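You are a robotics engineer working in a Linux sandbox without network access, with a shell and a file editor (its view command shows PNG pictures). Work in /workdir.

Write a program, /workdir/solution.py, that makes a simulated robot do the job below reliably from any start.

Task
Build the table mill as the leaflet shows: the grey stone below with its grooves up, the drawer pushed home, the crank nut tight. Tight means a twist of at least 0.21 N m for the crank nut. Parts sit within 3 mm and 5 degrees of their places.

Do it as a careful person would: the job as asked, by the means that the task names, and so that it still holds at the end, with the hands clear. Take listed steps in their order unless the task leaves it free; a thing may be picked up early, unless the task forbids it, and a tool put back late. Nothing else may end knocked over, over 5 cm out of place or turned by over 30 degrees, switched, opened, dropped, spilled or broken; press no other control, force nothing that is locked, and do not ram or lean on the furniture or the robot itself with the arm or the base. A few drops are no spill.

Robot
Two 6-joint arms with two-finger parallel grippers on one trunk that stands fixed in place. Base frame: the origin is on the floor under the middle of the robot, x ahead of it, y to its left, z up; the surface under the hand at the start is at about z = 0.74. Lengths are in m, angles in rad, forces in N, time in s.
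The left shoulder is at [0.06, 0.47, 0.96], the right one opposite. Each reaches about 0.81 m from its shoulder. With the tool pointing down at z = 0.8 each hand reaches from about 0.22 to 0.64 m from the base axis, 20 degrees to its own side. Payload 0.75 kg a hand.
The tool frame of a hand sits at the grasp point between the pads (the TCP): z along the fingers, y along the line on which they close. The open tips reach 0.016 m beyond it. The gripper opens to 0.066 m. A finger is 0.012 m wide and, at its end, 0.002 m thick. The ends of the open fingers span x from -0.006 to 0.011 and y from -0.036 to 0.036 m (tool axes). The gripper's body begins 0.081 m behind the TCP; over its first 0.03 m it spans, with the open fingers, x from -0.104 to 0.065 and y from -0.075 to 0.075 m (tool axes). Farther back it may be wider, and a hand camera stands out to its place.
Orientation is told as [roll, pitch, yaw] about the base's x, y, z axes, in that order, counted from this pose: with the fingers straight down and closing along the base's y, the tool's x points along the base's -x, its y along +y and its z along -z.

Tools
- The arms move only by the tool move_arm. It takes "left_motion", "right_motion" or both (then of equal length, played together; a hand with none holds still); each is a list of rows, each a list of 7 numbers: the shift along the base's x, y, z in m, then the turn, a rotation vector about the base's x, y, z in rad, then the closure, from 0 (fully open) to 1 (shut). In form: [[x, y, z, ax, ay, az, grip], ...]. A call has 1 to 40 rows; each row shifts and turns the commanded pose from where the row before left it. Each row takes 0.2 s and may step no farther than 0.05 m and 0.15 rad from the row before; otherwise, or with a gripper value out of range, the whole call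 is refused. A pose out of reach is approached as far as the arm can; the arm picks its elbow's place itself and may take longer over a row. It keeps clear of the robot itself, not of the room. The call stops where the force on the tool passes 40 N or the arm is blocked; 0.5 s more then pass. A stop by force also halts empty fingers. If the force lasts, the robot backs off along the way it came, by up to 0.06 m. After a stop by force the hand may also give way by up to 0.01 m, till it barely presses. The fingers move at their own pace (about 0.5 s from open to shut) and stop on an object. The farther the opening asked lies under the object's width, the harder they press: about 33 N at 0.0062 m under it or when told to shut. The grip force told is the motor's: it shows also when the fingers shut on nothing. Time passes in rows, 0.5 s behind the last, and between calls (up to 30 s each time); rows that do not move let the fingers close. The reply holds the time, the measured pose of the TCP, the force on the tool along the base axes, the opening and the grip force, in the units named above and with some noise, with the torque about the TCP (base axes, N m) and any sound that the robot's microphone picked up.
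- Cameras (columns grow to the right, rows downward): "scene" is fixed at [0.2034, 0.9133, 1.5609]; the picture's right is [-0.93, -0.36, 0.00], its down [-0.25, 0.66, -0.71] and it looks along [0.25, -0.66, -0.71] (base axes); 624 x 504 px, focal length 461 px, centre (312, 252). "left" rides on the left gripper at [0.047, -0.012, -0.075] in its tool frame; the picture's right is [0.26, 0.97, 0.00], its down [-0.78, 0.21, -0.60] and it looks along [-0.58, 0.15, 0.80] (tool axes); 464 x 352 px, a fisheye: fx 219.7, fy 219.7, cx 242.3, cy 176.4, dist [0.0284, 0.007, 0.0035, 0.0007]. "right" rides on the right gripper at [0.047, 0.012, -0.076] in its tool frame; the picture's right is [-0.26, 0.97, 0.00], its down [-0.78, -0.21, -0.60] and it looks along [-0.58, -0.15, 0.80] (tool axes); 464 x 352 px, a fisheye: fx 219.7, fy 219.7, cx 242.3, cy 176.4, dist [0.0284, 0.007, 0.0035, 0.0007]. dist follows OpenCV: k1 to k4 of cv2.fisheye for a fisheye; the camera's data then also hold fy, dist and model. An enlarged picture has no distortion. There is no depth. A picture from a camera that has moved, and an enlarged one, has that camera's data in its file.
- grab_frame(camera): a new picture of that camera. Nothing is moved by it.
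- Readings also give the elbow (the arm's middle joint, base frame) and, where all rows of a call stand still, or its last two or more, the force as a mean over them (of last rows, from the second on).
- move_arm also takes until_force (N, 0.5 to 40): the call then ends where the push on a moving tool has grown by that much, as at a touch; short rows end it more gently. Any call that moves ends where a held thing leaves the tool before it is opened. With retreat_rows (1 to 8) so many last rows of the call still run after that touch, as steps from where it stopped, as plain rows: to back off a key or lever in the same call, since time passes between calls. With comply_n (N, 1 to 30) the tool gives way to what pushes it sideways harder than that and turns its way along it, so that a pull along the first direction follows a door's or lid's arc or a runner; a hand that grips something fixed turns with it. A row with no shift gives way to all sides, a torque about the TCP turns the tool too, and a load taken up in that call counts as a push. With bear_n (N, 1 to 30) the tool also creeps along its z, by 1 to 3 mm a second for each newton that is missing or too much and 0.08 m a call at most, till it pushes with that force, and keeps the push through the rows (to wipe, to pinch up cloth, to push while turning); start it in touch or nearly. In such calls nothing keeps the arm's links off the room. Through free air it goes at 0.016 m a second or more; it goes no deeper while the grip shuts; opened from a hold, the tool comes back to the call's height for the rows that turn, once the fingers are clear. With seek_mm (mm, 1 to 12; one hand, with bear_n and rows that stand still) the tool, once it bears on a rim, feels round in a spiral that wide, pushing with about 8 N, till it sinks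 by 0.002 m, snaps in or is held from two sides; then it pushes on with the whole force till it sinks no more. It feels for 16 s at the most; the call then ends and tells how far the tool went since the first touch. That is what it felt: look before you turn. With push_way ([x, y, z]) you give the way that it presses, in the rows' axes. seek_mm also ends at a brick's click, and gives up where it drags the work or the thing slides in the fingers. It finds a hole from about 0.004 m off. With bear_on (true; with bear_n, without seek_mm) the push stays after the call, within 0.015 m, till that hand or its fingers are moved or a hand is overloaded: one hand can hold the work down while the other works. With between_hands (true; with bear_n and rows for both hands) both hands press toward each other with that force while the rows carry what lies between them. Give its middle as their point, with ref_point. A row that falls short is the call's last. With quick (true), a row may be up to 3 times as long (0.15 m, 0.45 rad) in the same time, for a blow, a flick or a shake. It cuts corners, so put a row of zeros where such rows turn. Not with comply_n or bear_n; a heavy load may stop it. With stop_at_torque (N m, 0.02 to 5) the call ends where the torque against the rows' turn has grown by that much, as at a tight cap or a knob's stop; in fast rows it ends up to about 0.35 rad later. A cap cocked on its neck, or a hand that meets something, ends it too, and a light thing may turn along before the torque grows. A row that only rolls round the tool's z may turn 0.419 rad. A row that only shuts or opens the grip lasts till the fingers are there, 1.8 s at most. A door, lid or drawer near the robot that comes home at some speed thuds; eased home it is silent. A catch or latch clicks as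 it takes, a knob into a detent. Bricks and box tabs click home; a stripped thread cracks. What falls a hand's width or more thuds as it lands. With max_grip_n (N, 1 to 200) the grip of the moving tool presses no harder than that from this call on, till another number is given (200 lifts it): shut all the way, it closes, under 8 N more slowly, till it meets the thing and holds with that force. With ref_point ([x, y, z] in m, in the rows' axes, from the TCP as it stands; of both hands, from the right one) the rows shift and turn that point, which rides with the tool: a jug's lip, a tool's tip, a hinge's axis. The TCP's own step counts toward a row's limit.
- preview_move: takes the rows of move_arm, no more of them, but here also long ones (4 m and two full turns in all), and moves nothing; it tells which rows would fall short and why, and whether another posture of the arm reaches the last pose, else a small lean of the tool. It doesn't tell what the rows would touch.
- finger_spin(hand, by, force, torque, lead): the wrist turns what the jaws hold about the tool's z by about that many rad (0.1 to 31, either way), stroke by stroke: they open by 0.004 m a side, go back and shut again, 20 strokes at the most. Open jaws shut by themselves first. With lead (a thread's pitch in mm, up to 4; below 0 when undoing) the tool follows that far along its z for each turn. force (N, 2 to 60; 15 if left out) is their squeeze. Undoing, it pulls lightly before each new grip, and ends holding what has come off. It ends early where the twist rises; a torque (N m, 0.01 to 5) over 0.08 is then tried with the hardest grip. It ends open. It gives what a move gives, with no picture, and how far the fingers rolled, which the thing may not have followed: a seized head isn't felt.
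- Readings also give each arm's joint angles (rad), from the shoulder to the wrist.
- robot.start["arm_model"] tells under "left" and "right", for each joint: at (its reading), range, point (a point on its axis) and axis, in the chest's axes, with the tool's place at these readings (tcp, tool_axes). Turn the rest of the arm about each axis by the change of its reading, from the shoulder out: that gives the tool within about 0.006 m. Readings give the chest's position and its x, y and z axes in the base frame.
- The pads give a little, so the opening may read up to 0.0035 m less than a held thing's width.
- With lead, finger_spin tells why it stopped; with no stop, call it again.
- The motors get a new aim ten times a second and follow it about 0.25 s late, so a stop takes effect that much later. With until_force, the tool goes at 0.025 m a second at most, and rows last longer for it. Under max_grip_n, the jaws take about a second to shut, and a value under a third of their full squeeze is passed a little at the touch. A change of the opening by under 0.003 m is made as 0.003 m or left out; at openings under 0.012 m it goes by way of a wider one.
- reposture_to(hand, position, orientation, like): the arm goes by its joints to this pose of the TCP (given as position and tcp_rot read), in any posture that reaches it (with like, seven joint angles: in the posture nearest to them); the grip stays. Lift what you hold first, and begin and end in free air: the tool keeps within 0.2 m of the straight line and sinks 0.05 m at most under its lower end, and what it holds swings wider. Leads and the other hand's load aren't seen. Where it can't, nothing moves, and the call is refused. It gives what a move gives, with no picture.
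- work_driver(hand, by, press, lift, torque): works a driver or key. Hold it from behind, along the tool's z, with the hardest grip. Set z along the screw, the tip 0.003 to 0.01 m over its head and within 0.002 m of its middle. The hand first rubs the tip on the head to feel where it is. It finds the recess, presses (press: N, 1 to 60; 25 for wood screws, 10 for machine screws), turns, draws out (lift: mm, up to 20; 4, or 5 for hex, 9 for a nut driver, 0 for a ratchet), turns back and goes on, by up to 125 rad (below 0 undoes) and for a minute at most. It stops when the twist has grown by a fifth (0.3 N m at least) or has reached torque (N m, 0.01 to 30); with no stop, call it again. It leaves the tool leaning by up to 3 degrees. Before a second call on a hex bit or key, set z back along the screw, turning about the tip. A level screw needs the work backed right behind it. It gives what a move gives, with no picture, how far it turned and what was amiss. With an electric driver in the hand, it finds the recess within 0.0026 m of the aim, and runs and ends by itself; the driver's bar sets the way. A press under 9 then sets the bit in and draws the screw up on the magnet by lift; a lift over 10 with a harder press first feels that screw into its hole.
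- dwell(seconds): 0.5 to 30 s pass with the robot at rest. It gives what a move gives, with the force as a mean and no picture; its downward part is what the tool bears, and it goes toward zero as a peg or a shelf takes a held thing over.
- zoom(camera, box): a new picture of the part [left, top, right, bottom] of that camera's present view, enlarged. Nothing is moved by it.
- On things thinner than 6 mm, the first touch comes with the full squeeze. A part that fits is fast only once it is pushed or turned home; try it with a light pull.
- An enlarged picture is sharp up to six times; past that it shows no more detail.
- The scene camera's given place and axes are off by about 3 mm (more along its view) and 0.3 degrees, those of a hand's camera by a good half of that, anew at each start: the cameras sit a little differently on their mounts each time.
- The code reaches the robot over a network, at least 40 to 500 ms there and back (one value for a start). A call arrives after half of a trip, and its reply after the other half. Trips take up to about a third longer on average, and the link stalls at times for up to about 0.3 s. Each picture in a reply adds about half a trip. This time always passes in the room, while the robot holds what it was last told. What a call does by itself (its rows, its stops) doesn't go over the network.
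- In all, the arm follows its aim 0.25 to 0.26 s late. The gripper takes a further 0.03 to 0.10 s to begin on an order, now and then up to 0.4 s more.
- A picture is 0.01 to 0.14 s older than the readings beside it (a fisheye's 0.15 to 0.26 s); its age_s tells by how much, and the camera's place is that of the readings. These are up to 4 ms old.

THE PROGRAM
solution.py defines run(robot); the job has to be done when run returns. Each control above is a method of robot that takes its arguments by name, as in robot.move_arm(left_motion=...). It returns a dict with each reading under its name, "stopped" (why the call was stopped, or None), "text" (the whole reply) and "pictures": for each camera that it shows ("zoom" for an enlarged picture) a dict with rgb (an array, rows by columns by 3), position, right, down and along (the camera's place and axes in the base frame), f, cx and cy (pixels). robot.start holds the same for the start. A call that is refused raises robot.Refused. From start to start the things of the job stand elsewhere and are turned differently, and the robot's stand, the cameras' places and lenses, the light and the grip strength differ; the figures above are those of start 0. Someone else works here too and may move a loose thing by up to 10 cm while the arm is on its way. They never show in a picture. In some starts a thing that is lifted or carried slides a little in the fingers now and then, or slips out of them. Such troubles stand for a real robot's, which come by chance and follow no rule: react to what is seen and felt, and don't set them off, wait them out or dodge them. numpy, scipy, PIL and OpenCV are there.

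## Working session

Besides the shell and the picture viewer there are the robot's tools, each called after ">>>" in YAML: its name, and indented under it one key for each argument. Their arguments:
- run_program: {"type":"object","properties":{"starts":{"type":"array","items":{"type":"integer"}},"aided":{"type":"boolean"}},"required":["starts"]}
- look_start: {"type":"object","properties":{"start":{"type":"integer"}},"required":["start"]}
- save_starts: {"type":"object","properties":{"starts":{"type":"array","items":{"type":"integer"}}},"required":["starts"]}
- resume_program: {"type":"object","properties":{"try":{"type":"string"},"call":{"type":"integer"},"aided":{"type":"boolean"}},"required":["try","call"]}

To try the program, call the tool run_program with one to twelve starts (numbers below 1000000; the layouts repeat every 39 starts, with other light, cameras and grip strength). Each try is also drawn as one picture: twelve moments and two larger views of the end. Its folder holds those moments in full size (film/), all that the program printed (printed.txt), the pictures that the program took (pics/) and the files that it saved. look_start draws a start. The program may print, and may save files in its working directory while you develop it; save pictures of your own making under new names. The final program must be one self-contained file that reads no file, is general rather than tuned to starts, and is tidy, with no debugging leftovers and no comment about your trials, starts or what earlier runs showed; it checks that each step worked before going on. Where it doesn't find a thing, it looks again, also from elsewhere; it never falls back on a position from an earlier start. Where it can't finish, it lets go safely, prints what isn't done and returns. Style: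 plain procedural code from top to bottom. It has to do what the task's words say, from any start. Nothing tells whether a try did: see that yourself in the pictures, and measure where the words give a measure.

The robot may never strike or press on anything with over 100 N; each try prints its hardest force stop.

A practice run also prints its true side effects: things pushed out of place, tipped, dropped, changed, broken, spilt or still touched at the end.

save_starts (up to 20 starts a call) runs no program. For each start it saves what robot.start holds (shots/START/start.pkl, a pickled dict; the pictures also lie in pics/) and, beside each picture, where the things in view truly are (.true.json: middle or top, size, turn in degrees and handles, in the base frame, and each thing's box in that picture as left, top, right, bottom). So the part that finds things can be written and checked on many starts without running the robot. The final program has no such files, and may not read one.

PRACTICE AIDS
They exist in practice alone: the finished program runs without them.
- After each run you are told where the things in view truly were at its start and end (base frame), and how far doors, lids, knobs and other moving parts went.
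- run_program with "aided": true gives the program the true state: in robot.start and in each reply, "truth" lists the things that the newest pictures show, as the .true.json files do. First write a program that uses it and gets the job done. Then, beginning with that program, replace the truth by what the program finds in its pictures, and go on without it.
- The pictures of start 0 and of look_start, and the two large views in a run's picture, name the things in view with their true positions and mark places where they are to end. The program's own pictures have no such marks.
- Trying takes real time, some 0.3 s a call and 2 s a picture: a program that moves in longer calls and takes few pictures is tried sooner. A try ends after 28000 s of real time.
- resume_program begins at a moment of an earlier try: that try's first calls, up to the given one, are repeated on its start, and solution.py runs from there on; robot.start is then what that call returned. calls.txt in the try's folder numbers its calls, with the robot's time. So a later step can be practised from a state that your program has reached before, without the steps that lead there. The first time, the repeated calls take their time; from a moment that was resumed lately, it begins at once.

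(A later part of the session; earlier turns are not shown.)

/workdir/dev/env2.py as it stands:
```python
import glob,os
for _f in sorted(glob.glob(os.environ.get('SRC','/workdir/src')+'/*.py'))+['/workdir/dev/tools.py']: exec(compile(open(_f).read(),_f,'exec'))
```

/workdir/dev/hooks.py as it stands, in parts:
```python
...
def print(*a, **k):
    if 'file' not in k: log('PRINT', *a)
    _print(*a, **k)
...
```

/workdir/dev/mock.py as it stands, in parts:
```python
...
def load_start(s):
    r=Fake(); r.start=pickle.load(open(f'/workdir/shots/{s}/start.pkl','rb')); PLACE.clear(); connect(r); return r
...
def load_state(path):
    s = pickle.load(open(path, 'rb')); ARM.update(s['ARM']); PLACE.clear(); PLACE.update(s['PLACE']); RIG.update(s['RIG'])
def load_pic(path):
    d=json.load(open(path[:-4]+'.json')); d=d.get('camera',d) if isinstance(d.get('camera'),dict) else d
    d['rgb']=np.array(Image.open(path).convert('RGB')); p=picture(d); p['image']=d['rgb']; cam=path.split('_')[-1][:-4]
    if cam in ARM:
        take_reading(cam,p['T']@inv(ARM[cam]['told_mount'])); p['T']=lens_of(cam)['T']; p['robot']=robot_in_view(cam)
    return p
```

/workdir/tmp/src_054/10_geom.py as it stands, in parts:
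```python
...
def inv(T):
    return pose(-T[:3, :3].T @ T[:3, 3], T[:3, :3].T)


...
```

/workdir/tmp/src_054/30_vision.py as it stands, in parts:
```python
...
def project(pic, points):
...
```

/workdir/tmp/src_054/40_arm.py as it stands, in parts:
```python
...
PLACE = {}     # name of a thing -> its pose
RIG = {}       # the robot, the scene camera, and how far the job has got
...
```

```bash
cd /workdir; for r in runs/059_start0 runs/059_start1; do echo == $r; grep -nE "KNOCK|RESULT|POSE|NO WAY|Setback|plan_fetching|finds|> (take|hand_over|set_down|put_away)" $r/log.txt | cut -c1-220; done
```

```text
== runs/059_start0
2:[11 11 24]  finds crank True 0.46@[284. 555.] 0.45@[284. 554.] 0.18@[ 640. -159.] 0.16@[ 522. -297.] 0.15@[ 522. -297.]
3:[11 11 24]  finds damsel True 0.49@[386. 466.] 0.20@[303. 592.] 0.16@[442. -48.] 0.12@[251. -54.] 0.11@[ 460. -286.]
4:[11 11 24]  finds lid True 0.43@[ 665. -204.] 0.41@[450. -80.] 0.41@[450. -79.] 0.41@[450. -80.] 0.39@[ 663. -204.]
5:[11 11 24]  finds nut True 0.47@[354. 20.] 0.46@[354. 20.] 0.44@[354. 20.] 0.27@[290. 432.] 0.27@[290. 432.]
6:[11 11 24]  finds crank True 0.46@[284. 555.] 0.45@[284. 554.] 0.18@[ 640. -159.] 0.16@[ 522. -297.] 0.15@[ 522. -297.]
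7:[11 11 24]  finds damsel True 0.49@[386. 466.] 0.20@[303. 592.] 0.16@[442. -48.] 0.12@[251. -54.] 0.11@[ 460. -286.]
8:[11 11 24]  finds lid True 0.43@[ 665. -204.] 0.41@[450. -80.] 0.41@[450. -79.] 0.41@[450. -80.] 0.39@[ 663. -204.]
9:[11 11 24]  finds nut True 0.47@[354. 20.] 0.46@[354. 20.] 0.44@[354. 20.] 0.27@[290. 432.] 0.27@[290. 432.]
50:[33 92 35] NO WAY TO KNOCK OVER spindle
51:[33 92 35] POSE spindle [342.3 516.5 752.3] down [0 0 -1]
54:[35 92 36]  plan_fetching (0) spindle 0.6 left tilt 15 camz 0.26 w 9.8 at [4.7 0 62]
55:[35 92 36]  > take spindle 0.045
70:[53 123 38]  > set_down left 0.04 0.024 0
106:[96 179 46] RESULT spindle True
107:[96 179 47] NO WAY TO KNOCK OVER crank
108:[96 179 47] POSE crank [280.2 546.1 752.8] down [0 0 -1]
111:[98 179 48]  plan_fetching (0) crank 4.4 left tilt 45 camz 0.71 w 15.0 at [51.1 -7.2 33.9]
112:[98 179 48]  > take crank 0.045
127:[115 210 51]  > set_down left 0.032 0.032 0
170:[161 278 64] RESULT crank True
171:[161 278 64] > take nut 0.06
193:[194 339 66] KNOCKED OVER nut [400.6 20.7 778.3]
195:[194 339 66] > take_stock
214:[213 354 72]  finds nut False 0.18@[387. 25.] 0.17@[389. 19.] 0.16@[385. 32.] 0.15@[384. 40.] 0.14@[229. -45.]
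215:[213 354 72]  finds nut False 0.18@[387. 25.] 0.17@[389. 19.] 0.16@[385. 32.] 0.15@[384. 40.] 0.14@[229. -45.]
220:[218 370 74]  finds nut False 0.30@[387. 26.] 0.28@[387. 26.] 0.27@[388. 27.] 0.26@[388. 27.] 0.22@[387. 34.]
221:[218 370 88]  finds nut True 0.44@[390. 25.] 0.38@[233. -43.] 0.30@[387. 26.] 0.28@[387. 26.] 0.27@[388. 27.]
222:[218 370 88]  finds nut True 0.44@[390. 25.] 0.38@[233. -43.] 0.30@[387. 26.] 0.28@[387. 26.] 0.27@[388. 27.]
223:[218 370 88] POSE nut [399 25.4 764.8] down [0 -1 0]
226:[220 370 88]  plan_fetching (0) nut 4.8 left tilt 37 camz 0.6 w 29.7 at [0 7.2 20.7]
227:[220 370 88]  > take nut 0.045
243:[238 416 92]  > set_down left 0.0105 0.0105 0
300:[292 485 99] RESULT nut True
== runs/059_start1
2:[11 10 24]  finds crank True 0.46@[298. 187.] 0.40@[298. 188.] 0.15@[729. 355.] 0.13@[304. 120.] 0.11@[290. 86.]
3:[11 10 24]  finds damsel True 0.47@[307. 427.] 0.22@[454. -86.] 0.16@[721. 505.] 0.15@[ 517. -422.] 0.12@[243. 147.]
4:[11 10 24]  finds lid True 0.48@[463. -70.] 0.47@[463. -70.] 0.32@[600. -61.] 0.31@[600. -61.] 0.28@[599. -76.]
5:[11 10 24]  finds rynd True 0.49@[283. 510.] 0.19@[569. 364.] 0.19@[611. 376.] 0.15@[369. 32.] 0.14@[503. 654.]
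6:[11 10 24]  finds crank True 0.46@[298. 187.] 0.40@[298. 188.] 0.15@[729. 355.] 0.13@[304. 120.] 0.11@[290. 86.]
7:[11 10 24]  finds damsel True 0.47@[307. 427.] 0.22@[454. -86.] 0.16@[721. 505.] 0.15@[ 517. -422.] 0.12@[243. 147.]
8:[11 10 24]  finds lid True 0.48@[463. -70.] 0.47@[463. -70.] 0.32@[600. -61.] 0.31@[600. -61.] 0.28@[599. -76.]
9:[11 10 24]  finds rynd True 0.49@[283. 510.] 0.19@[569. 364.] 0.19@[611. 376.] 0.15@[369. 32.] 0.14@[503. 654.]
50:[33 85 34] > take nut 0.06
71:[63 135 36] KNOCKED OVER nut [335.5 22.9 777]
73:[63 135 36] > take_stock
92:[75 140 42]  finds nut False 0.23@[344. 30.] 0.22@[349. 36.] 0.22@[341. 28.] 0.20@[343. 30.] 0.20@[345. 30.]
93:[75 140 42]  finds nut False 0.23@[344. 30.] 0.22@[349. 36.] 0.22@[341. 28.] 0.20@[343. 30.] 0.20@[345. 30.]
98:[80 152 44]  finds nut False 0.36@[349. 36.] 0.34@[349. 37.] 0.33@[348. 36.] 0.33@[342. 29.] 0.30@[341. 31.]
99:[80 152 56]  finds nut False 0.36@[349. 36.] 0.34@[349. 37.] 0.33@[348. 36.] 0.33@[342. 29.] 0.30@[341. 31.]
104:[85 173 58]  finds nut False 0.22@[341. 28.] 0.16@[243. 127.] 0.16@[242. 160.] 0.14@[294. 136.] 0.13@[246. 144.]
105:[85 173 72]  finds nut False 0.29@[243. 146.] 0.28@[232. 124.] 0.24@[235. 143.] 0.22@[341. 28.] 0.16@[243. 127.]
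110:[90 195 74]  finds nut False 0.06@[525. -69.] 0.05@[524. -71.] 0.03@[527. -72.] -0.07@[577. 63.] -0.10@[340. 31.]
111:[90 195 85]  finds nut False 0.06@[525. -69.] 0.05@[524. -71.] 0.03@[527. -72.] -0.07@[577. 63.] -0.10@[340. 31.]
116:[95 213 88]  finds nut False 0.26@[339. 29.] 0.00@[ 504. -401.] -0.00@[ 504. -402.] -0.01@[ 502. -274.] -0.02@[ 499. -397.]
117:[95 213 120]  finds nut False 0.26@[339. 29.] 0.26@[339. 29.] 0.00@[ 504. -401.] -0.00@[ 504. -402.] -0.01@[ 502. -274.]
122:[100 251 122]  finds nut False 0.13@[721. 393.] 0.11@[717. 390.] 0.11@[717. 390.] 0.02@[722. 354.] -0.01@[639. 187.]
123:[100 251 138]  finds nut False 0.13@[721. 393.] 0.11@[717. 390.] 0.11@[717. 390.] 0.02@[722. 354.] -0.01@[639. 187.]
128:[105 274 141]  finds nut False 0.08@[ 522. -414.] 0.08@[ 522. -416.] 0.08@[ 522. -414.] -0.01@[ 546. -271.] -0.02@[ 517. -355.]
129:[105 274 155]  finds nut False 0.08@[ 522. -414.] 0.08@[ 522. -416.] 0.08@[ 522. -414.] -0.01@[ 546. -271.] -0.02@[ 517. -355.]
134:[110 299 157]  finds nut False 0.05@[245. 451.] 0.03@[248. 445.] 0.03@[248. 445.] 0.02@[383. 627.] 0.01@[401. 601.]
135:[110 299 168]  finds nut False 0.27@[249. 448.] 0.24@[249. 452.] 0.24@[249. 452.] 0.05@[245. 451.] 0.03@[248. 445.]
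140:[115 319 171]  finds nut False 0.17@[716. 507.] 0.17@[714. 508.] 0.16@[714. 507.] 0.15@[714. 497.] 0.12@[722. 525.]
141:[115 319 188]  finds nut False 0.17@[716. 507.] 0.17@[714. 508.] 0.16@[714. 507.] 0.15@[714. 497.] 0.12@[722. 525.]
142:[115 319 188]  finds nut True 0.36@[349. 36.] 0.34@[349. 37.] 0.33@[348. 36.] 0.33@[342. 29.] 0.30@[341. 31.]
143:[115 319 188] POSE nut [348.6 36.5 752.1] down [0 0 -1]
147:[118 319 189]  > take_stock
167:[130 350 192]  plan_fetching (0) nut 2.3 left tilt 30 camz -0.5 w 26.9 at [-1.6 2.9 23.8]
168:[130 350 192]  > take nut 0.045
177:[139 366 195]   ! Setback the nut is not where it should be
178:[139 366 195]  ! Setback the nut is not where it should be
180:[139 366 195] > take_stock
199:[151 372 201]  finds nut False 0.24@[344. 29.] 0.23@[349. 36.] 0.22@[349. 36.] 0.20@[343. 30.] 0.20@[348. 33.]
200:[151 372 201]  finds nut False 0.24@[344. 29.] 0.23@[349. 36.] 0.22@[349. 36.] 0.20@[343. 30.] 0.20@[348. 33.]
205:[156 384 203]  finds nut False 0.36@[349. 36.] 0.36@[349. 36.] 0.35@[348. 36.] 0.31@[342. 31.] 0.31@[342. 31.]
206:[156 384 214]  finds nut False 0.36@[349. 36.] 0.36@[349. 36.] 0.35@[348. 36.] 0.31@[342. 31.] 0.31@[342. 31.]
211:[161 404 216]  finds nut False 0.23@[349. 36.] 0.14@[294. 136.] 0.12@[247. 145.] 0.11@[246. 144.] 0.09@[237. 145.]
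212:[161 404 230]  finds nut False 0.23@[349. 36.] 0.14@[294. 136.] 0.12@[247. 145.] 0.11@[246. 144.] 0.09@[237. 145.]
217:[166 426 232]  finds nut False 0.06@[524. -72.] 0.04@[656. -46.] 0.01@[685. -48.] -0.01@[594. -9.] -0.02@[592. -9.]
218:[166 426 245]  finds nut False 0.06@[524. -72.] 0.04@[656. -46.] 0.01@[685. -48.] -0.01@[594. -9.] -0.02@[592. -9.]
223:[171 447 249]  finds nut False 0.37@[349. 37.] 0.10@[ 348. -164.] 0.08@[ 348. -211.] 0.08@[ 245. -238.] 0.06@[ 348. -260.]
224:[171 447 279]  finds nut False 0.37@[349. 37.] 0.10@[ 348. -164.] 0.08@[ 348. -211.] 0.08@[ 245. -238.] 0.06@[ 348. -260.]
229:[176 486 282]  finds nut False 0.03@[515. 168.] 0.02@[597. 153.] 0.01@[594. 150.] 0.01@[544. 173.] -0.00@[595. 150.]
230:[176 486 300]  finds nut False 0.03@[515. 168.] 0.02@[597. 153.] 0.01@[594. 150.] 0.01@[544. 173.] -0.00@[595. 150.]
235:[181 510 301]  finds nut False 0.04@[ 519. -416.] 0.02@[ 521. -411.] 0.02@[ 521. -411.] -0.01@[ 543. -272.] -0.02@[ 541. -275.]
236:[181 510 309]  finds nut False 0.04@[ 519. -416.] 0.02@[ 521. -411.] 0.02@[ 521. -411.] -0.01@[ 543. -272.] -0.02@[ 541. -275.]
241:[186 525 311]  finds nut False 0.10@[250. 424.] 0.10@[245. 449.] 0.09@[245. 451.] 0.09@[244. 451.] 0.08@[252. 426.]
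242:[186 525 335]  finds nut False 0.22@[251. 423.] 0.20@[251. 424.] 0.10@[250. 424.] 0.10@[245. 449.] 0.09@[245. 451.]
247:[191 558 338]  finds nut False 0.18@[715. 505.] 0.17@[716. 503.] 0.13@[722. 521.] 0.11@[720. 522.] 0.10@[707. 494.]
248:[191 558 357]  finds nut False 0.18@[715. 505.] 0.17@[716. 503.] 0.13@[722. 521.] 0.11@[720. 522.] 0.10@[707. 494.]
249:[191 558 357]  finds nut True 0.37@[349. 37.] 0.36@[349. 36.] 0.36@[349. 36.] 0.35@[348. 36.] 0.31@[342. 31.]
250:[191 558 357] POSE nut [348.8 36.6 752.1] down [0 0 -1]
254:[194 558 358]  > take_stock
274:[206 592 362]  plan_fetching (0) nut 2.8 left tilt 37 camz -0.6 w 27.0 at [-2.4 4.1 23.2]
275:[206 592 362]  > take nut 0.045
284:[215 609 364]   ! Setback the nut is not where it should be
285:[215 609 364]  ! Setback the nut is not where it should be
287:[215 609 364] > take_stock
306:[227 614 370]  finds nut False 0.23@[349. 36.] 0.22@[349. 36.] 0.21@[343. 30.] 0.21@[344. 30.] 0.20@[348. 33.]
307:[227 614 370]  finds nut False 0.23@[349. 36.] 0.22@[349. 36.] 0.21@[343. 30.] 0.21@[344. 30.] 0.20@[348. 33.]
312:[232 627 372]  finds nut False 0.35@[349. 37.] 0.34@[349. 37.] 0.34@[349. 37.] 0.33@[349. 37.] 0.32@[349. 37.]
313:[232 627 385]  finds nut False 0.35@[349. 37.] 0.34@[349. 37.] 0.34@[349. 37.] 0.33@[349. 37.] 0.32@[349. 37.]
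318:[237 648 387]  finds nut False 0.35@[348. 36.] 0.15@[294. 136.] 0.13@[244. 143.] 0.11@[242. 145.] 0.09@[242. 145.]
319:[237 648 402]  finds nut False 0.35@[348. 36.] 0.15@[294. 136.] 0.13@[244. 143.] 0.11@[242. 145.] 0.09@[242. 145.]
324:[242 671 404]  finds nut False 0.17@[349. 35.] 0.05@[528. -71.] 0.04@[523. -70.] 0.04@[530. -71.] 0.01@[552. -7.]
325:[242 671 417]  finds nut False 0.17@[349. 35.] 0.05@[528. -71.] 0.04@[523. -70.] 0.04@[530. -71.] 0.01@[552. -7.]
330:[247 694 421]  finds nut False 0.37@[348. 37.] 0.12@[ 346. -265.] 0.08@[ 235. -248.] 0.06@[ 236. -251.] 0.04@[ 346. -256.]
331:[247 694 444]  finds nut False 0.37@[348. 37.] 0.12@[ 346. -265.] 0.08@[ 235. -248.] 0.06@[ 236. -251.] 0.04@[ 346. -256.]
336:[252 730 446]  finds nut False 0.17@[349. 35.] 0.01@[602. 176.] 0.00@[599. 157.] -0.01@[609. 175.] -0.01@[643. 139.]
337:[252 730 458]  finds nut False 0.17@[349. 35.] 0.01@[602. 176.] 0.00@[599. 157.] -0.01@[609. 175.] -0.01@[643. 139.]
342:[257 752 460]  finds nut False 0.06@[ 525. -417.] 0.06@[ 523. -415.] -0.01@[ 613. -333.] -0.02@[ 543. -272.] -0.02@[ 613. -333.]
343:[257 752 471]  finds nut False 0.06@[ 525. -417.] 0.06@[ 523. -415.] -0.01@[ 613. -333.] -0.02@[ 543. -272.] -0.02@[ 613. -333.]
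348:[262 771 473]  finds nut False 0.17@[349. 35.] 0.09@[346. 520.] 0.08@[346. 526.] -0.01@[344. 529.] -0.05@[399. 429.]
349:[262 771 490]  finds nut False 0.17@[349. 35.] 0.09@[346. 520.] 0.08@[346. 526.] -0.01@[344. 529.] -0.05@[399. 429.]
354:[267 797 492]  finds nut False 0.20@[717. 504.] 0.17@[349. 35.] 0.11@[716. 501.] 0.10@[728. 386.] 0.10@[728. 386.]
355:[267 797 504]  finds nut False 0.20@[717. 504.] 0.17@[349. 35.] 0.11@[716. 501.] 0.10@[728. 386.] 0.10@[728. 386.]
356:[267 797 504]  finds nut True 0.37@[348. 37.] 0.35@[348. 36.] 0.35@[349. 37.] 0.34@[349. 37.] 0.34@[349. 37.]
357:[267 797 504] POSE nut [348.3 36.5 751.9] down [0 0 -1]
361:[270 797 505]  > take_stock
381:[283 826 509]  plan_fetching (0) nut 2.7 right tilt 36 camz -0.59 w 27.0 at [-4.7 0.1 23.2]
382:[283 826 509]  > take nut 0.045
391:[290 840 510]   ! Setback the nut is not where it should be
392:[290 840 510]  ! Setback the nut is not where it should be
394:[290 840 510] > take_stock
413:[302 846 514]  finds nut False 0.23@[345. 29.] 0.23@[349. 36.] 0.19@[348. 33.] 0.19@[343. 30.] 0.19@[348. 36.]
414:[302 846 514]  finds nut False 0.23@[345. 29.] 0.23@[349. 36.] 0.19@[348. 33.] 0.19@[343. 30.] 0.19@[348. 36.]
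419:[307 857 516]  finds nut False 0.34@[348. 37.] 0.33@[349. 37.] 0.30@[342. 31.] 0.30@[348. 37.] 0.26@[347. 35.]
420:[307 857 525]  finds nut False 0.34@[348. 37.] 0.33@[349. 37.] 0.30@[342. 31.] 0.30@[348. 37.] 0.26@[347. 35.]
425:[312 874 527]  finds nut False 0.19@[348. 36.] 0.15@[243. 127.] 0.12@[247. 147.] 0.10@[247. 146.] -0.00@[237. 133.]
426:[312 874 537]  finds nut False 0.19@[348. 36.] 0.15@[243. 127.] 0.12@[247. 147.] 0.10@[247. 146.] -0.00@[237. 133.]
431:[317 891 538]  finds nut False 0.19@[348. 37.] 0.05@[ 520. -140.] 0.05@[529. -72.] 0.04@[ 516. -135.] 0.04@[516. -74.]
432:[317 891 546]  finds nut False 0.19@[348. 37.] 0.05@[ 520. -140.] 0.05@[529. -72.] 0.04@[ 516. -135.] 0.04@[516. -74.]
437:[322 908 548]  finds nut False 0.36@[348. 37.] 0.09@[ 235. -247.] 0.08@[ 348. -319.] 0.07@[ 356. -318.] 0.05@[ 488. -285.]
438:[322 908 567]  finds nut False 0.36@[348. 37.] 0.09@[ 235. -247.] 0.08@[ 348. -319.] 0.07@[ 356. -318.] 0.05@[ 488. -285.]
443:[327 937 569]  finds nut False 0.16@[730. 337.] 0.13@[721. 392.] 0.13@[721. 392.] 0.10@[721. 391.] 0.02@[599. 169.]
444:[327 937 581]  finds nut False 0.16@[730. 337.] 0.13@[721. 392.] 0.13@[721. 392.] 0.10@[721. 391.] 0.02@[599. 169.]
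449:[332 958 583]  finds nut False -0.00@[ 620. -253.] -0.03@[ 625. -248.] -0.03@[ 627. -249.] -0.03@[ 598. -276.] -0.03@[ 607. -338.]
450:[332 958 596]  finds nut False -0.00@[ 620. -253.] -0.03@[ 625. -248.] -0.03@[ 627. -249.] -0.03@[ 598. -276.] -0.03@[ 607. -338.]
455:[337 981 598]  finds nut False 0.15@[438. 659.] 0.14@[438. 656.] 0.07@[265. 527.] 0.04@[439. 656.] 0.02@[383. 624.]
456:[337 981 618]  finds nut False 0.15@[438. 659.] 0.14@[438. 656.] 0.07@[265. 527.] 0.04@[439. 656.] 0.02@[383. 624.]
461:[342 1010 620]  finds nut False 0.18@[712. 505.] 0.17@[715. 505.] 0.17@[719. 405.] 0.16@[715. 499.] 0.14@[722. 521.]
462:[342 1010 637]  finds nut False 0.18@[712. 505.] 0.17@[715. 505.] 0.17@[719. 405.] 0.16@[715. 499.] 0.14@[722. 521.]
463:[342 1010 637]  finds nut True 0.36@[348. 37.] 0.34@[348. 37.] 0.33@[349. 37.] 0.30@[342. 31.] 0.30@[348. 37.]
464:[342 1010 637] POSE nut [347.8 36.6 752.2] down [0 0 -1]
468:[345 1010 638]  > take_stock
488:[357 1042 642]  plan_fetching (0) nut 2.8 left tilt 38 camz 0.62 w 27.0 at [4.4 7.5 20.2]
489:[357 1042 642]  > take nut 0.045
498:[366 1061 644]   ! Setback the nut is not where it should be
499:[366 1061 644]  ! Setback the nut is not where it should be
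501:[366 1061 644] > take_stock
520:[378 1070 649]  finds nut False 0.23@[344. 30.] 0.22@[349. 36.] 0.20@[345. 30.] 0.19@[348. 36.] 0.19@[348. 33.]
521:[378 1070 649]  finds nut False 0.23@[344. 30.] 0.22@[349. 36.] 0.20@[345. 30.] 0.19@[348. 36.] 0.19@[348. 33.]
526:[383 1084 651]  finds nut False 0.39@[348. 36.] 0.30@[343. 31.] 0.27@[348. 33.] 0.24@[345. 31.] 0.20@[293. 117.]
527:[383 1084 662] POSE nut [342.5 25.8 765.1] down [0 -1 0]
530:[385 1084 663]  plan_fetching (0) nut 5.6 left tilt 22 camz 0.38 w 29.5 at [0 9.2 18.5]
531:[385 1084 663]  > take nut 0.045
547:[403 1126 666]  > set_down left 0.0105 0.0105 0
576:[433 1164 673] RESULT nut True
577:[433 1164 673] NO WAY TO KNOCK OVER drawer
578:[433 1164 673] POSE drawer [356.7 -73.2 749.1] down [0 0 -1]
581:[435 1164 674]  plan_fetching (0) drawer 2.4 left tilt 23 camz 0.39 w 4.0 at [-11.1 24 34.3]
582:[435 1164 674]  > take drawer 0.045
598:[455 1196 676]  > set_down left 0.008 0.008 0
690:[564 1294 685] RESULT drawer True
691:[564 1294 686] NO WAY TO KNOCK OVER spindle
692:[564 1294 686] POSE spindle [359.3 524.8 752.1] down [0 0 -1]
695:[566 1294 687]  plan_fetching (0) spindle 0.6 left tilt 14 camz -0.25 w 9.9 at [0 0.1 63.3]
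696:[566 1294 687]  > take spindle 0.045
711:[585 1324 691]  > set_down left 0.04 0.024 0
747:[626 1369 697] RESULT spindle True
```

```bash
cd /workdir && cat tmp/around.py; ls runs/059_start1/pics | head -150 | tr '\n' ' '; sed -n 70,100p runs/059_start1/log.txt | cut -c1-200; sed -n 165,180p runs/059_start1/log.txt | cut -c1-200; sed -n 520,548p runs/059_start1/log.txt | cut -c1-200; ls runs/059_start1/dbg | tr '\n' ' '
```

```text
import sys,glob,os
d,n,a,b=sys.argv[1],*map(int,sys.argv[2:5])
fs=sorted(glob.glob(d+'/pics/*.png'),key=lambda f:int(os.path.basename(f).split('_')[0]))
i=next(k for k,f in enumerate(fs) if int(os.path.basename(f).split('_')[0])>=n)
print(' '.join(fs[max(i-a,0):i+b]))
000_left.json 000_left.png 000_right.json 000_right.png 000_scene.json 000_scene.png 005_scene.json 005_scene.png 006_zoom.json 006_zoom.png 007_zoom.json 007_zoom.png 008_zoom.json 008_zoom.png 009_zoom.json 009_zoom.png 010_zoom.json 010_zoom.png 011_zoom.json 011_zoom.png 012_zoom.json 012_zoom.png 013_zoom.json 013_zoom.png 016_left.json 016_left.png 018_left.json 018_left.png 021_left.json 021_left.png 023_left.json 023_left.png 026_left.json 026_left.png 030_right.json 030_right.png 033_right.json 033_right.png 035_right.json 035_right.png 038_right.json 038_right.png 040_right.json 040_right.png 045_left.json 045_left.png 049_left.json 049_left.png 064_left.json 064_left.png 082_zoom.json 082_zoom.png 083_zoom.json 083_zoom.png 084_zoom.json 084_zoom.png 085_zoom.json 085_zoom.png 086_zoom.json 086_zoom.png 087_zoom.json 087_zoom.png 088_zoom.json 088_zoom.png 089_zoom.json 089_zoom.png 090_zoom.json 090_zoom.png 091_zoom.json 091_zoom.png 095_right.json 095_right.png 097_right.json 097_right.png 101_left.json 101_left.png 103_left.json 103_left.png 107_right.json 107_right.png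 109_right.json 109_right.png 113_right.json 113_right.png 115_right.json 115_right.png 119_left.json 119_left.png 121_left.json 121_left.png 125_right.json 125_right.png 127_right.json 127_right.png 131_left.json 131_left.png 133_left.json 133_left.png 137_left.json 137_left.png 139_left.json 139_left.png 140_zoom.json 140_zoom.png 142_zoom.json 142_zoom.png 143_zoom.json 143_zoom.png 146_zoom.json 146_zoom.png 147_zoom.json 147_zoom.png 148_zoom.json 148_zoom.png 149_zoom.json 149_zoom.png 150_zoom.json 150_zoom.png 151_zoom.json 151_zoom.png 152_zoom.json 152_zoom.png 153_zoom.json 153_zoom.png 154_zoom.json 154_zoom.png 155_zoom.json 155_zoom.png 158_left.json 158_left.png 159_zoom.json 159_zoom.png 160_zoom.json 160_zoom.png 161_zoom.json 161_zoom.png 168_zoom.json 168_zoom.png 169_zoom.json 169_zoom.png 170_zoom.json 170_zoom.png 171_zoom.json 171_zoom.png 172_zoom.json 172_zoom.png 173_zoom.json 173_zoom.png 174_zoom.json 174_zoom.png [63 135 36] slide (2) left left -1.0 [0.5 0.1 -1.2 -1.8 -10.2 3.4] [7.3 -6.6 -4.4]
[63 135 36] KNOCKED OVER nut [335.5 22.9 777]
[63 135 36] PRINT Trying anew: not known.
[63 135 36] > take_stock
[64 139 36]  travel (1) left [0.8 -0.7 0.9 -1.8 2.8 -1.3]
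[65 140 36]  travel (1) right [-0.9 -2.4 5.6 23.1 -0.7 1.5]
[66 140 36]  check_base 0.71/700 [0.1 0.1 0.8]
[75 140 37]  measure drawer True score 0.83 s:0.82/239 s:0.82/264 s:0.85/227 moved [0.1 0.2 -0.3 1.3 -0.7 -0.4]
[75 140 37]  measure bed True score 0.75 s:0.75/289 s:0.75/298 s:0.75/300 moved [-0.1 -0.2 0.2 0 -0.4 0]
[75 140 37]  measure spindle True score 0.61 s:0.60/34 s:0.62/40 moved [0.2 0.5 0 -1.2 -0.7 0]
[75 140 37]  measure rynd True score 0.74 s:0.75/134 s:0.73/152 moved [-0.1 -0.2 0.3 10.1 -0.6 -15.4]
[75 140 37]  measure runner True score 0.83 s:0.83/300 s:0.82/300 s:0.83/240 s:0.82/161 moved [0 0.1 -0.2 0.7 0.2 0]
[75 140 37]  measure case True score 0.83 s:0.82/300 s:0.83/300 moved [0.1 0.3 -0.3 -1.1 0.3 -0.2]
[75 140 37]  measure damsel True score 0.69 s:0.67/91 s:0.70/101 moved [-0.1 0 0 -2.9 -0.3 0]
[75 140 37]  measure leg1 True score 0.76 s:0.79/98 s:0.74/111 s:0.76/90 moved [0 0 0 -0.7 -0.8 0]
[75 140 37]  measure leg2 True score 0.83 s:0.84/107 s:0.82/113 moved [0 0 0 -1.4 0.4 0]
[75 140 37]  measure leg3 True score 0.84 s:0.85/104 s:0.83/104 moved [0 -0.1 0 -0.9 -0.4 0]
[75 140 38]  measure leg4 True score 0.82 s:0.82/103 s:0.81/111 moved [-0.1 -0.1 0 -0.7 0.4 0]
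[75 140 38]  measure frame True score 0.85 s:0.84/300 s:0.86/300 moved [-0.2 -0.2 0.4 -0.3 0.4 0.2]
[75 140 38]  measure hopper True score 0.79 s:0.79/300 s:0.77/300 s:0.79/300 s:0.80/300 moved [-0.4 -0.4 0.7 0.5 -0.2 -0.1]
[75 140 38]  measure crank True score 0.66 s:0.65/170 s:0.66/189 moved [0.2 0.7 -0.8 6.5 -2.6 3.1]
[75 140 38]  measure lid True score 0.75 s:0.75/246 s:0.73/269 s:0.87/100 s:0.73/284 moved [0.4 0.7 -1.2 2.3 0.7 0.5]
[75 140 42]  finds nut False 0.23@[344. 30.] 0.22@[349. 36.] 0.22@[341. 28.] 0.20@[343. 30.] 0.20@[345. 30.]
[75 140 42]  finds nut False 0.23@[344. 30.] 0.22@[349. 36.] 0.22@[341. 28.] 0.20@[343. 30.] 0.20@[345. 30.]
[77 151 42]  set_opening (1) right 13.0 -> 13.3
[78 151 42]  calibrate right True score 0.65/624 [-1 -2.6 -0.7 -2 2.2 -2.4] r [-0.5 -0.7 -0.5 -1.6 1.5 -1.9]
[79 152 42]  set_opening (1) right 66.0 -> 66.0
[80 152 42]  calibrate right True score 0.61/700 [-0.2 0.4 -0.5 -1.2 -2 -1.2] r [-0.5 -0.6 -0.8 -2.4 0.2 -2.6]
[80 152 44]  finds nut False 0.36@[349. 36.] 0.34@[349. 37.] 0.33@[348. 36.] 0.33@[342. 29.] 0.30@[341. 31.]
[80 152 56]  finds nut False 0.36@[349. 36.] 0.34@[349. 37.] 0.33@[348. 36.] 0.33@[342. 29.] 0.30@[341. 31.]
[82 172 56]  set_opening (1) left 13.0 -> 13.3
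[130 350 190]   measure lid True score 0.76 s:0.75/246 s:0.74/269 s:0.88/101 s:0.73/284 moved [0.3 0.6 -1 1.1 -0.9 -0.2]
[130 350 192]   measure nut True score 0.42 s:0.44/66 s:0.43/72 s:0.40/79 moved [0.1 0 -0.1 -2.2 4 5.9]
[130 350 192]  plan_fetching (0) nut 2.3 left tilt 30 camz -0.5 w 26.9 at [-1.6 2.9 23.8]
[130 350 192]  > take nut 0.045
[131 359 192]   travel (1) left [-0.7 2.6 -0.6 3.4 -2.4 -0.7]
[132 359 192]   calibrate left True score 0.56/700 [0.3 1.8 -1.1 3 -9 -1.1] r [0.2 1.4 -0.9 2.4 -7.9 -1.1]
[133 359 194]   measure nut False score 0.20 l:0.16/99 s:0.22/159 moved [0 0 0 0 0 0]
[134 359 194]   calibrate right True score 0.62/137 [-0.6 0.3 -1 -2.9 6.6 -0.2] r [-0.4 0.2 -0.8 -2.7 5.2 -0.8]
[135 359 195]   measure nut False score 0.22 r:0.22/118 s:0.22/159 moved [0 0 0 0 0 0]
[136 363 195]   set_opening (1) left 40.9 -> 40.6
[138 365 195]   slide (2) left left 0.0 [0.3 -0.3 0.1 -14.7 -10.8 -17] [-1.8 5.2 -1.4]
[139 366 195]   slide (1) left left -1.1 [-1 0 -1.3 -16.5 -10.5 -12.3] [2 -6.6 -4.8]
[139 366 195]   ! Setback the nut is not where it should be
[139 366 195]  ! Setback the nut is not where it should be
[139 366 195] PRINT Trying anew: the nut is not where it should be.
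[139 366 195] > take_stock
[378 1070 649]  finds nut False 0.23@[344. 30.] 0.22@[349. 36.] 0.20@[345. 30.] 0.19@[348. 36.] 0.19@[348. 33.]
[378 1070 649]  finds nut False 0.23@[344. 30.] 0.22@[349. 36.] 0.20@[345. 30.] 0.19@[348. 36.] 0.19@[348. 33.]
[380 1082 649]  set_opening (1) right 13.0 -> 12.7
[381 1082 649]  calibrate right True score 0.57/700 [-1.1 -1.6 -0.8 -5.6 1.3 -0.5] r [-0.7 -1 -0.5 -4.9 0.8 -1.1]
[382 1084 649]  set_opening (1) right 66.0 -> 65.7
[383 1084 649]  calibrate right True score 0.58/700 [0.2 -0.6 -0.4 -0.4 0.8 0.9] r [-0.5 -1.4 -0.7 -4.5 1.2 -0.3]
[383 1084 651]  finds nut False 0.39@[348. 36.] 0.30@[343. 31.] 0.27@[348. 33.] 0.24@[345. 31.] 0.20@[293. 117.]
[383 1084 662] POSE nut [342.5 25.8 765.1] down [0 -1 0]
[383 1084 662] > mount nut
[385 1084 663]  all_in_place (2) True
[385 1084 663]  plan_fetching (0) nut 5.6 left tilt 22 camz 0.38 w 29.5 at [0 9.2 18.5]
[385 1084 663]  > take nut 0.045
[386 1104 663]   travel (1) right [-1.7 -0.6 0 -8.4 -6.5 2.4]
[387 1110 663]   travel (1) left [-2.2 -0.3 2.7 11.6 -4.2 -2.2]
[388 1110 663]   calibrate left True score 0.54/444 [0.6 0.1 -0.4 1.5 0.7 -2.3] r [0.5 0.1 -0.4 1.4 0.7 -2.2]
[389 1110 664]   measure nut True score 0.64 l:0.54/71 s:0.67/210 moved [-0.1 0.2 -0.6 -4.5 6.5 5.7]
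[390 1112 664]   settle (1) left [0.1 1.3 -1.9 3.6 -2.4 -0.4]
[392 1115 664]   slide (2) left left -1.2 [1.8 -0.4 1.1 7.3 4.4 -7.7] [-1 0.6 3]
[393 1115 664]   calibrate left True score 0.52/337 [-0.7 0.1 -0.3 2 -0.9 -1.7] r [-0.2 0.2 -0.5 2.9 -0.4 -3.1]
[393 1115 665]   measure nut True score 0.58 l:0.58/88 moved [-0.8 0.3 -0.2 -16.9 -23.7 -18.8]
[393 1115 665]   settle (0) left [0.1 -0.6 -0.9 -11.9 -16.2 -24.6]
[395 1118 665]   slide (2) left left -1.0 [1.9 -1.8 1.2 -20.8 -25.3 -18.7] [-6.4 6.8 3.2]
[396 1119 665]   settle (1) left [0.3 0.1 -1.1 -16.4 -22.6 -17.8]
[397 1120 665]   set_opening (1) left 0.0 -> 29.1
[401 1126 665]   slide (4) left left -1.9 [-1.4 1.4 -1.9 -4.6 -10.8 -3.3] [7.6 -7 -4.5]
[402 1126 665]   calibrate left True score 0.52/393 [0.1 -0.3 0 -0.2 0.3 1.6] r [0 -0.2 -0.2 1 0.1 0.1]
[403 1126 666]   measure nut True score 0.61 l:0.53/116 s:0.65/198 moved [-0.5 -0.3 -0.3 -21.4 -41.1 7.4]
[403 1126 666]  > set_down left 0.0105 0.0105 0
[404 1136 667]   travel (1) left [-0.1 -0.7 -3.7 -2.1 5 -4.6]
0118_nut_scene.jpg 0130_nut_scene.jpg 0133_nut_left.jpg 0133_nut_scene.jpg 0135_nut_right.jpg 0135_nut_scene.jpg 0194_nut_scene.jpg 0206_nut_scene.jpg 0209_nut_left.jpg 0209_nut_scene.jpg 0211_nut_right.jpg 0211_nut_scene.jpg 0270_nut_scene.jpg 0283_nut_scene.jpg 0285_nut_right.jpg 0286_nut_left.jpg 0345_nut_scene.jpg 0357_nut_scene.jpg 0360_nut_left.jpg 0360_nut_scene.jpg 0362_nut_right.jpg 0362_nut_scene.jpg 0572_spindle_left.jpg 0614_spindle_left.jpg 0614_spindle_right.jpg state_115.pkl state_118.pkl state_130.pkl state_139.pkl state_191.pkl state_194.pkl state_206.pkl state_215.pkl state_267.pkl state_270.pkl state_283.pkl state_290.pkl state_33.pkl state_342.pkl state_345.pkl state_357.pkl state_366.pkl state_383.pkl state_385.pkl state_403.pkl state_433.pkl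 state_435.pkl state_455.pkl state_539.pkl state_564.pkl state_566.pkl state_585.pkl state_628.pkl state_63.pkl 
```

```bash
cd /workdir && cat src/30_vision.py
```

```text
# ---------------------------------------------------------------- pictures and rays

def picture(data):
    """A picture with its camera's pose, its colour gradients, and the gain that turns these into contrasts."""
    R = np.array([data['right'], data['down'], data['along']], float).T
    image = cv2.GaussianBlur(data['rgb'].astype(np.float32), (0, 0), 0.8)
    light = cv2.GaussianBlur(image.mean(2), (0, 0), 3)
    valid = np.ones(light.shape, np.uint8)
    dist = data['dist'] if data.get('model') == 'fisheye' else None
    if dist is not None:
        v, u = np.indices(light.shape)
        valid = (np.hypot(u - data['cx'], v - data['cy']) < 1.08 * data['f']).astype(np.uint8)
    valid = cv2.erode(valid, np.ones((7, 7)), borderType=cv2.BORDER_CONSTANT, borderValue=0)
    gx, gy = [np.round(16 * cv2.Sobel(image, -1, *axis)).astype(np.int16) for axis in ((1, 0), (0, 1))]
    return dict(T=pose(data['position'], Rotation.from_matrix(R).as_matrix()), f=data['f'], dist=dist, maps={},
                c=np.array([data['cx'], data['cy']]) - 0.5, valid=valid, gain=valid / (128 * (light + 30)), robot=[],
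                gx=gx, gy=gy)


def project(pic, points):
    X = (points - pic['T'][:3, 3]) @ pic['T'][:3, :3]
    if pic['dist'] is None:
        return X[..., :2] / np.maximum(X[..., 2:], 1e-4) * pic['f'] + pic['c']
    r = np.maximum(np.hypot(X[..., 0], X[..., 1]), 1e-9)
    a = np.arctan2(r, X[..., 2])
    a = a * np.polyval(np.r_[pic['dist'][::-1], 1], a * a)
    return X[..., :2] * (a / r * pic['f'])[..., None] + pic['c']


def nearest_pixels(pic, u):
    h, w = pic['valid'].shape
    return np.clip(u[..., 1] + 0.5, 0, h - 1).astype(int), np.clip(u[..., 0] + 0.5, 0, w - 1).astype(int)


def in_view(pic, points):
    return pic['valid'][nearest_pixels(pic, project(pic, points))] > 0


def hidden(eye, points, bodies, slack=0.5 * MM):
    """Which points lie behind one of the bodies, (mesh, pose) pairs, as seen from eye."""
    out = np.zeros(len(points), bool)
    rays = points - eye
    length = norm(rays)
    rays = rays / length[:, None]
    for m, T in bodies:
        to = apply(T, m['centre']) - eye
        along = np.clip(rays @ to, 0, length)
        near = np.nonzero(~out & (norm(rays * along[:, None] - to) < m['radius']))[0]
        if len(near):
            corners = (apply(T, m['V']) - eye)[m['F']]
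            a, b, c = corners.transpose(1, 0, 2)
            walls = np.array([np.cross(b, c), np.cross(c, a), np.cross(a, b)])
            volume = (walls[0] * a).sum(1)
            front = volume < -1e-14
            walls = (walls[:, front] / volume[front, None]).astype(np.float32)
            ends = (rays[near] * (length[near, None] - slack)).astype(np.float32)
            u, v, w = ends @ walls[0].T, ends @ walls[1].T, ends @ walls[2].T
            out[near] = ((u >= 0) & (v >= 0) & (w >= 0) & (u + v + w > 1)).any(1)
    return out


def outline(pic, bodies, others, gap=3.0, most=700):
    """Points on the edges of the bodies that the picture shows, with the edges' directions."""
    eye = pic['T'][:3, 3]
    starts, ends = [], []
    for m, T in bodies:
        front = ((apply(inv(T), eye) - m['V'][m['F'][:, 0]]) * m['N']).sum(1)[m['sides']] > 0
        E = m['E'][(m['drawn'] & front.any(1)) | (front[:, 0] != front[:, 1])]
        starts.append(apply(T, m['V'][E[:, 0]]))
        ends.append(apply(T, m['V'][E[:, 1]]))
    a, b = np.concatenate(starts), np.concatenate(ends)
    total = np.r_[0, np.cumsum(norm(unit(a - eye) - unit(b - eye)) * pic['f'] + 1e-9)]
    at = np.arange(0.5, total[-1], max(gap, total[-1] / (5 * most)))
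    k = np.searchsorted(total, at) - 1
    points = a[k] + (b - a)[k] * ((at - total[k]) / (total[k + 1] - total[k]))[:, None]
    seen = np.nonzero(in_view(pic, points))[0]
    seen = seen[~hidden(eye, points[seen], pic['robot'] + others + bodies)]
    if len(seen) > most:
        seen = seen[np.linspace(0, len(seen) - 1, most).astype(int)]
    return points[seen], unit(b - a)[k[seen]]


def linearise(pic, points, along, centre):
    """Pixels, edge normals, and the pixels' change under a small motion about centre."""
    u = project(pic, points)
    J = np.stack([(project(pic, points + e * 1e-5) - u) / 1e-5 for e in np.eye(3)], -1)
    t = unit((J @ along[:, :, None])[..., 0])
    return u, np.c_[-t[:, 1], t[:, 0]], np.concatenate([J, np.cross((points - centre)[:, None], J)], -1)


def edge_peaks(pic, u, n, reach):
    """Offsets and strengths of the picture's edges along the normals."""
    s = np.arange(-reach - 1, reach + 2)
    at = (u[:, None] + s[:, None] * n[:, None]).astype(np.float32)
    gx, gy = [cv2.remap(pic[k], at, None, cv2.INTER_CUBIC, borderMode=cv2.BORDER_REPLICATE) for k in ('gx', 'gy')]
    nx, ny = n[:, 0, None, None], n[:, 1, None, None]
    across, along = norm(gx * nx + gy * ny), norm(gy * nx - gx * ny)
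    left, mid, right = across[:, :-2], across[:, 1:-1], across[:, 2:]
    peak = (mid > left) & (mid >= right)
    offset = s[1:-1] + np.where(peak, 0.5 * (left - right) / np.minimum(left - 2 * mid + right, -1e-6), 0)
    g = np.maximum(mid - 1.5 * along[:, 1:-1], 0) * pic['gain'][nearest_pixels(pic, at[:, 1:-1])]
    return offset, peak * g * g / (g * g + 0.045 ** 2)


def edge_maps(pic, spread):
    """For eight edge directions, how near each pixel is to such an edge (in hundredths)."""
    if spread not in pic['maps']:
        maps = []
        size = 2 * int(2 * spread) + 1
        gx, gy = pic['gx'].astype(np.float32), pic['gy'].astype(np.float32)
        for a in np.arange(8) * np.pi / 8:
            c, s = float(np.cos(a)), float(np.sin(a))
            g = np.maximum(norm(gx * c + gy * s) - 1.2 * norm(gy * c - gx * s), 0) * pic['gain']
            g = (g * g / (g * g + 0.05 ** 2)).astype(np.float32)
            wide = cv2.dilate(g, cv2.getStructuringElement(cv2.MORPH_ELLIPSE, (size // 2 | 1, size // 2 | 1)))
            wide = cv2.GaussianBlur(wide, (0, 0), spread / 2)
            near = (wide - 0.6 * cv2.GaussianBlur(wide, (0, 0), 3 * spread + 3)) * pic['valid']
            maps.append(np.round(100 * near).astype(np.int8))
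        pic['maps'][spread] = np.array(maps)
    return pic['maps'][spread]


def edge_votes(pic, u, n, spread):
    """The mean of the edge maps over pixels u (..., points, 2) for edges with normals n."""
    k = np.round(np.arctan2(n[:, 1], n[:, 0]) / (np.pi / 8)).astype(int) % 8
    return edge_maps(pic, spread)[(k, *nearest_pixels(pic, u))].mean(-1) / 100


# ---------------------------------------------------------------- fitting models to pictures

def spread_of(shift, turn):
    """A prior as a matrix whose columns are standard deviations of the motion."""
    return np.diag(np.r_[np.broadcast_to(shift, 3), np.broadcast_to(turn, 3)].astype(float))


def rough_guesses(pic, bodies, others, centre, prior, count):
    """The likeliest motions of the bodies within the prior, by random search on the edge maps."""
    points, along = outline(pic, bodies, others, most=260)
    if len(points) < 12:
        return []
    u, n, J = linearise(pic, points, along, centre)
    J = (J @ prior).astype(np.float32)
    size, axes = np.linalg.eigh(np.einsum('nij,nik->jk', J, J) / len(u))
    size = np.sqrt(np.maximum(size, 1e-9))
    if size.max() < 1.5:
        return []
    rng = np.random.default_rng(0)
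    z = rng.normal(size=(2500, prior.shape[1])) * 1.2
    for spread in (5, 3, 3, 2, 2):
        at = u + (z.astype(np.float32) @ J.reshape(-1, J.shape[2]).T).reshape(len(z), -1, 2)
        z = z[np.argsort(0.002 * (z * z).sum(1) - edge_votes(pic, at, n, spread))]
        best = []
        far = np.ones(len(z), bool)
        while far.any() and len(best) < 16:
            best.append(z[far.argmax()])
            far &= norm((z - best[-1]) @ axes * size) > spread
        best = np.array(best)
        noise = rng.normal(size=(70, *best.shape)) * np.minimum(0.4 * spread / size, 0.7) @ axes.T
        z = np.r_[best, (best + noise).reshape(-1, best.shape[1])]
    return list(best[:count])


def refine(pics, bodies, others, centre, prior, z, widths, most=700):
    """Draws the bodies' edges onto the pictures' edges. z is the motion in units of the prior."""
    fit = dict(motion=np.eye(4), score=0.0, count=0, support=0.0, info=np.zeros((6, 6)), z=z)
    for width in widths:
        motion = twist(prior @ z, centre)
        moved = [(m, motion @ T) for m, T in bodies]
        rows, offsets, strengths = [], [], []
        for pic in pics:
            points, along = outline(pic, moved, others, most=most)
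            if len(points):
                u, n, J = linearise(pic, points, along, apply(motion, centre))
                offset, strength = edge_peaks(pic, u, n, int(2.5 * width + 2))
                rows.append((n[:, None] @ J)[:, 0])
                offsets.append(offset)
                strengths.append(strength)
        if sum(map(len, rows)) < 8:
            return fit
        J, offset, strength = np.concatenate(rows), np.concatenate(offsets), np.concatenate(strengths)
        A = J @ prior
        step = np.zeros(len(z))
        for sigma in np.geomspace(width, max(0.6 * width, 0.6), 6):
            w = strength * np.exp(-0.5 * ((offset - (A @ step)[:, None]) / sigma) ** 2)
            total = w.sum(1)
            target = (w * offset).sum(1) / (total + 1e-9)
            weight = total / (total + 0.25) / (4 * sigma * sigma)
            H = A.T @ (A * weight[:, None]) + np.eye(len(z))
            step = np.linalg.solve(H, A.T @ (weight * target) - z)
        z = z + step
        match = (strength * np.exp(-0.5 * (offset - (A @ step)[:, None]) ** 2)).max(1)
        fit = dict(motion=twist(prior @ z, centre), score=match.mean(), count=len(J), support=match.sum(),
                   info=J.T @ (J * weight[:, None]), z=z)
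    return fit


def merit(fit):
    return fit['score'] * fit['count'] / (fit['count'] + 15) - 0.002 * fit['z'] @ fit['z']


def align(pics, bodies, others, centre, prior, enough=1.0):
    """The common motion of the bodies that makes them agree best with the pictures.
    The search goes farther afield unless the nearest fit scores enough."""
    fits = [refine(pics, bodies, others, centre, prior, np.zeros(prior.shape[1]), widths, 300)
            for widths in ((4, 2, 1.2), (1.5, 1.2))]
    if max(fit['score'] for fit in fits) < enough:
        for pic in pics:
            fits += [refine(pics, bodies, others, centre, prior, z, (2.5, 1.2), 300)
                     for z in rough_guesses(pic, bodies, others, centre, prior, 4 - len(pics) // 2)]
    return refine(pics, bodies, others, centre, prior, max(fits, key=merit)['z'], (1.5, 1.0))
```

```bash
cd /workdir && export OMP_NUM_THREADS=1 OPENBLAS_NUM_THREADS=1 && cat > tmp/n1.py <<'EOF'
exec(open('/workdir/dev/mock.py').read())
load_start(1); load_state('runs/059_start1/dbg/state_115.pkl'); RIG['robot']=None
d='runs/059_start1/pics/'
print(PLACE['nut'][:3,3], RIG['lost']['nut'][:3,3])
T0=PLACE.pop('nut')
pics=[]
for n in range(83,92):
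    p=load_pic(d+f'{n:03d}_zoom.png'); p['T']=RIG['scene']['T']@inv(RIG['scene']['T'])@p['T']; pics.append(p)
ims=[]
for f in ['095_right','097_right','101_left','103_left','158_left']+[f'{n:03d}_zoom' for n in (84,85,86,159)]:
    p=load_pic(d+f+'.png'); u=project(p,np.array([.3425,.03,.765]))
    print(f,u, p['f'])
    im=cv2.getRectSubPix(p['image'],(80,80),(float(u[0]),float(u[1]))); ims.append(cv2.resize(im,None,fx=4,fy=4,interpolation=cv2.INTER_CUBIC))
ims+= [ims[0]*0]*(10-len(ims))
Image.fromarray(np.vstack([np.hstack(ims[:5]),np.hstack(ims[5:])])).save('tmp/a.png')
EOF
python3 tmp/n1.py
```

```text
[0.3486 0.0365 0.7521] [0.3355 0.0229 0.777 ]
095_right [317.4992 198.352 ] 219.7
097_right [317.8148 198.5812] 219.7
101_left [ 85.7204 254.3806] 219.7
103_left [ 85.6309 254.4755] 219.7
158_left [242.1582  83.8724] 219.7
084_zoom [128.3805  34.4788] 1627.9
085_zoom [264.0252 231.351 ] 1783.1
086_zoom [396.3173 465.8179] 1979.1
159_zoom [306.8267 269.6028] 4154.2
```

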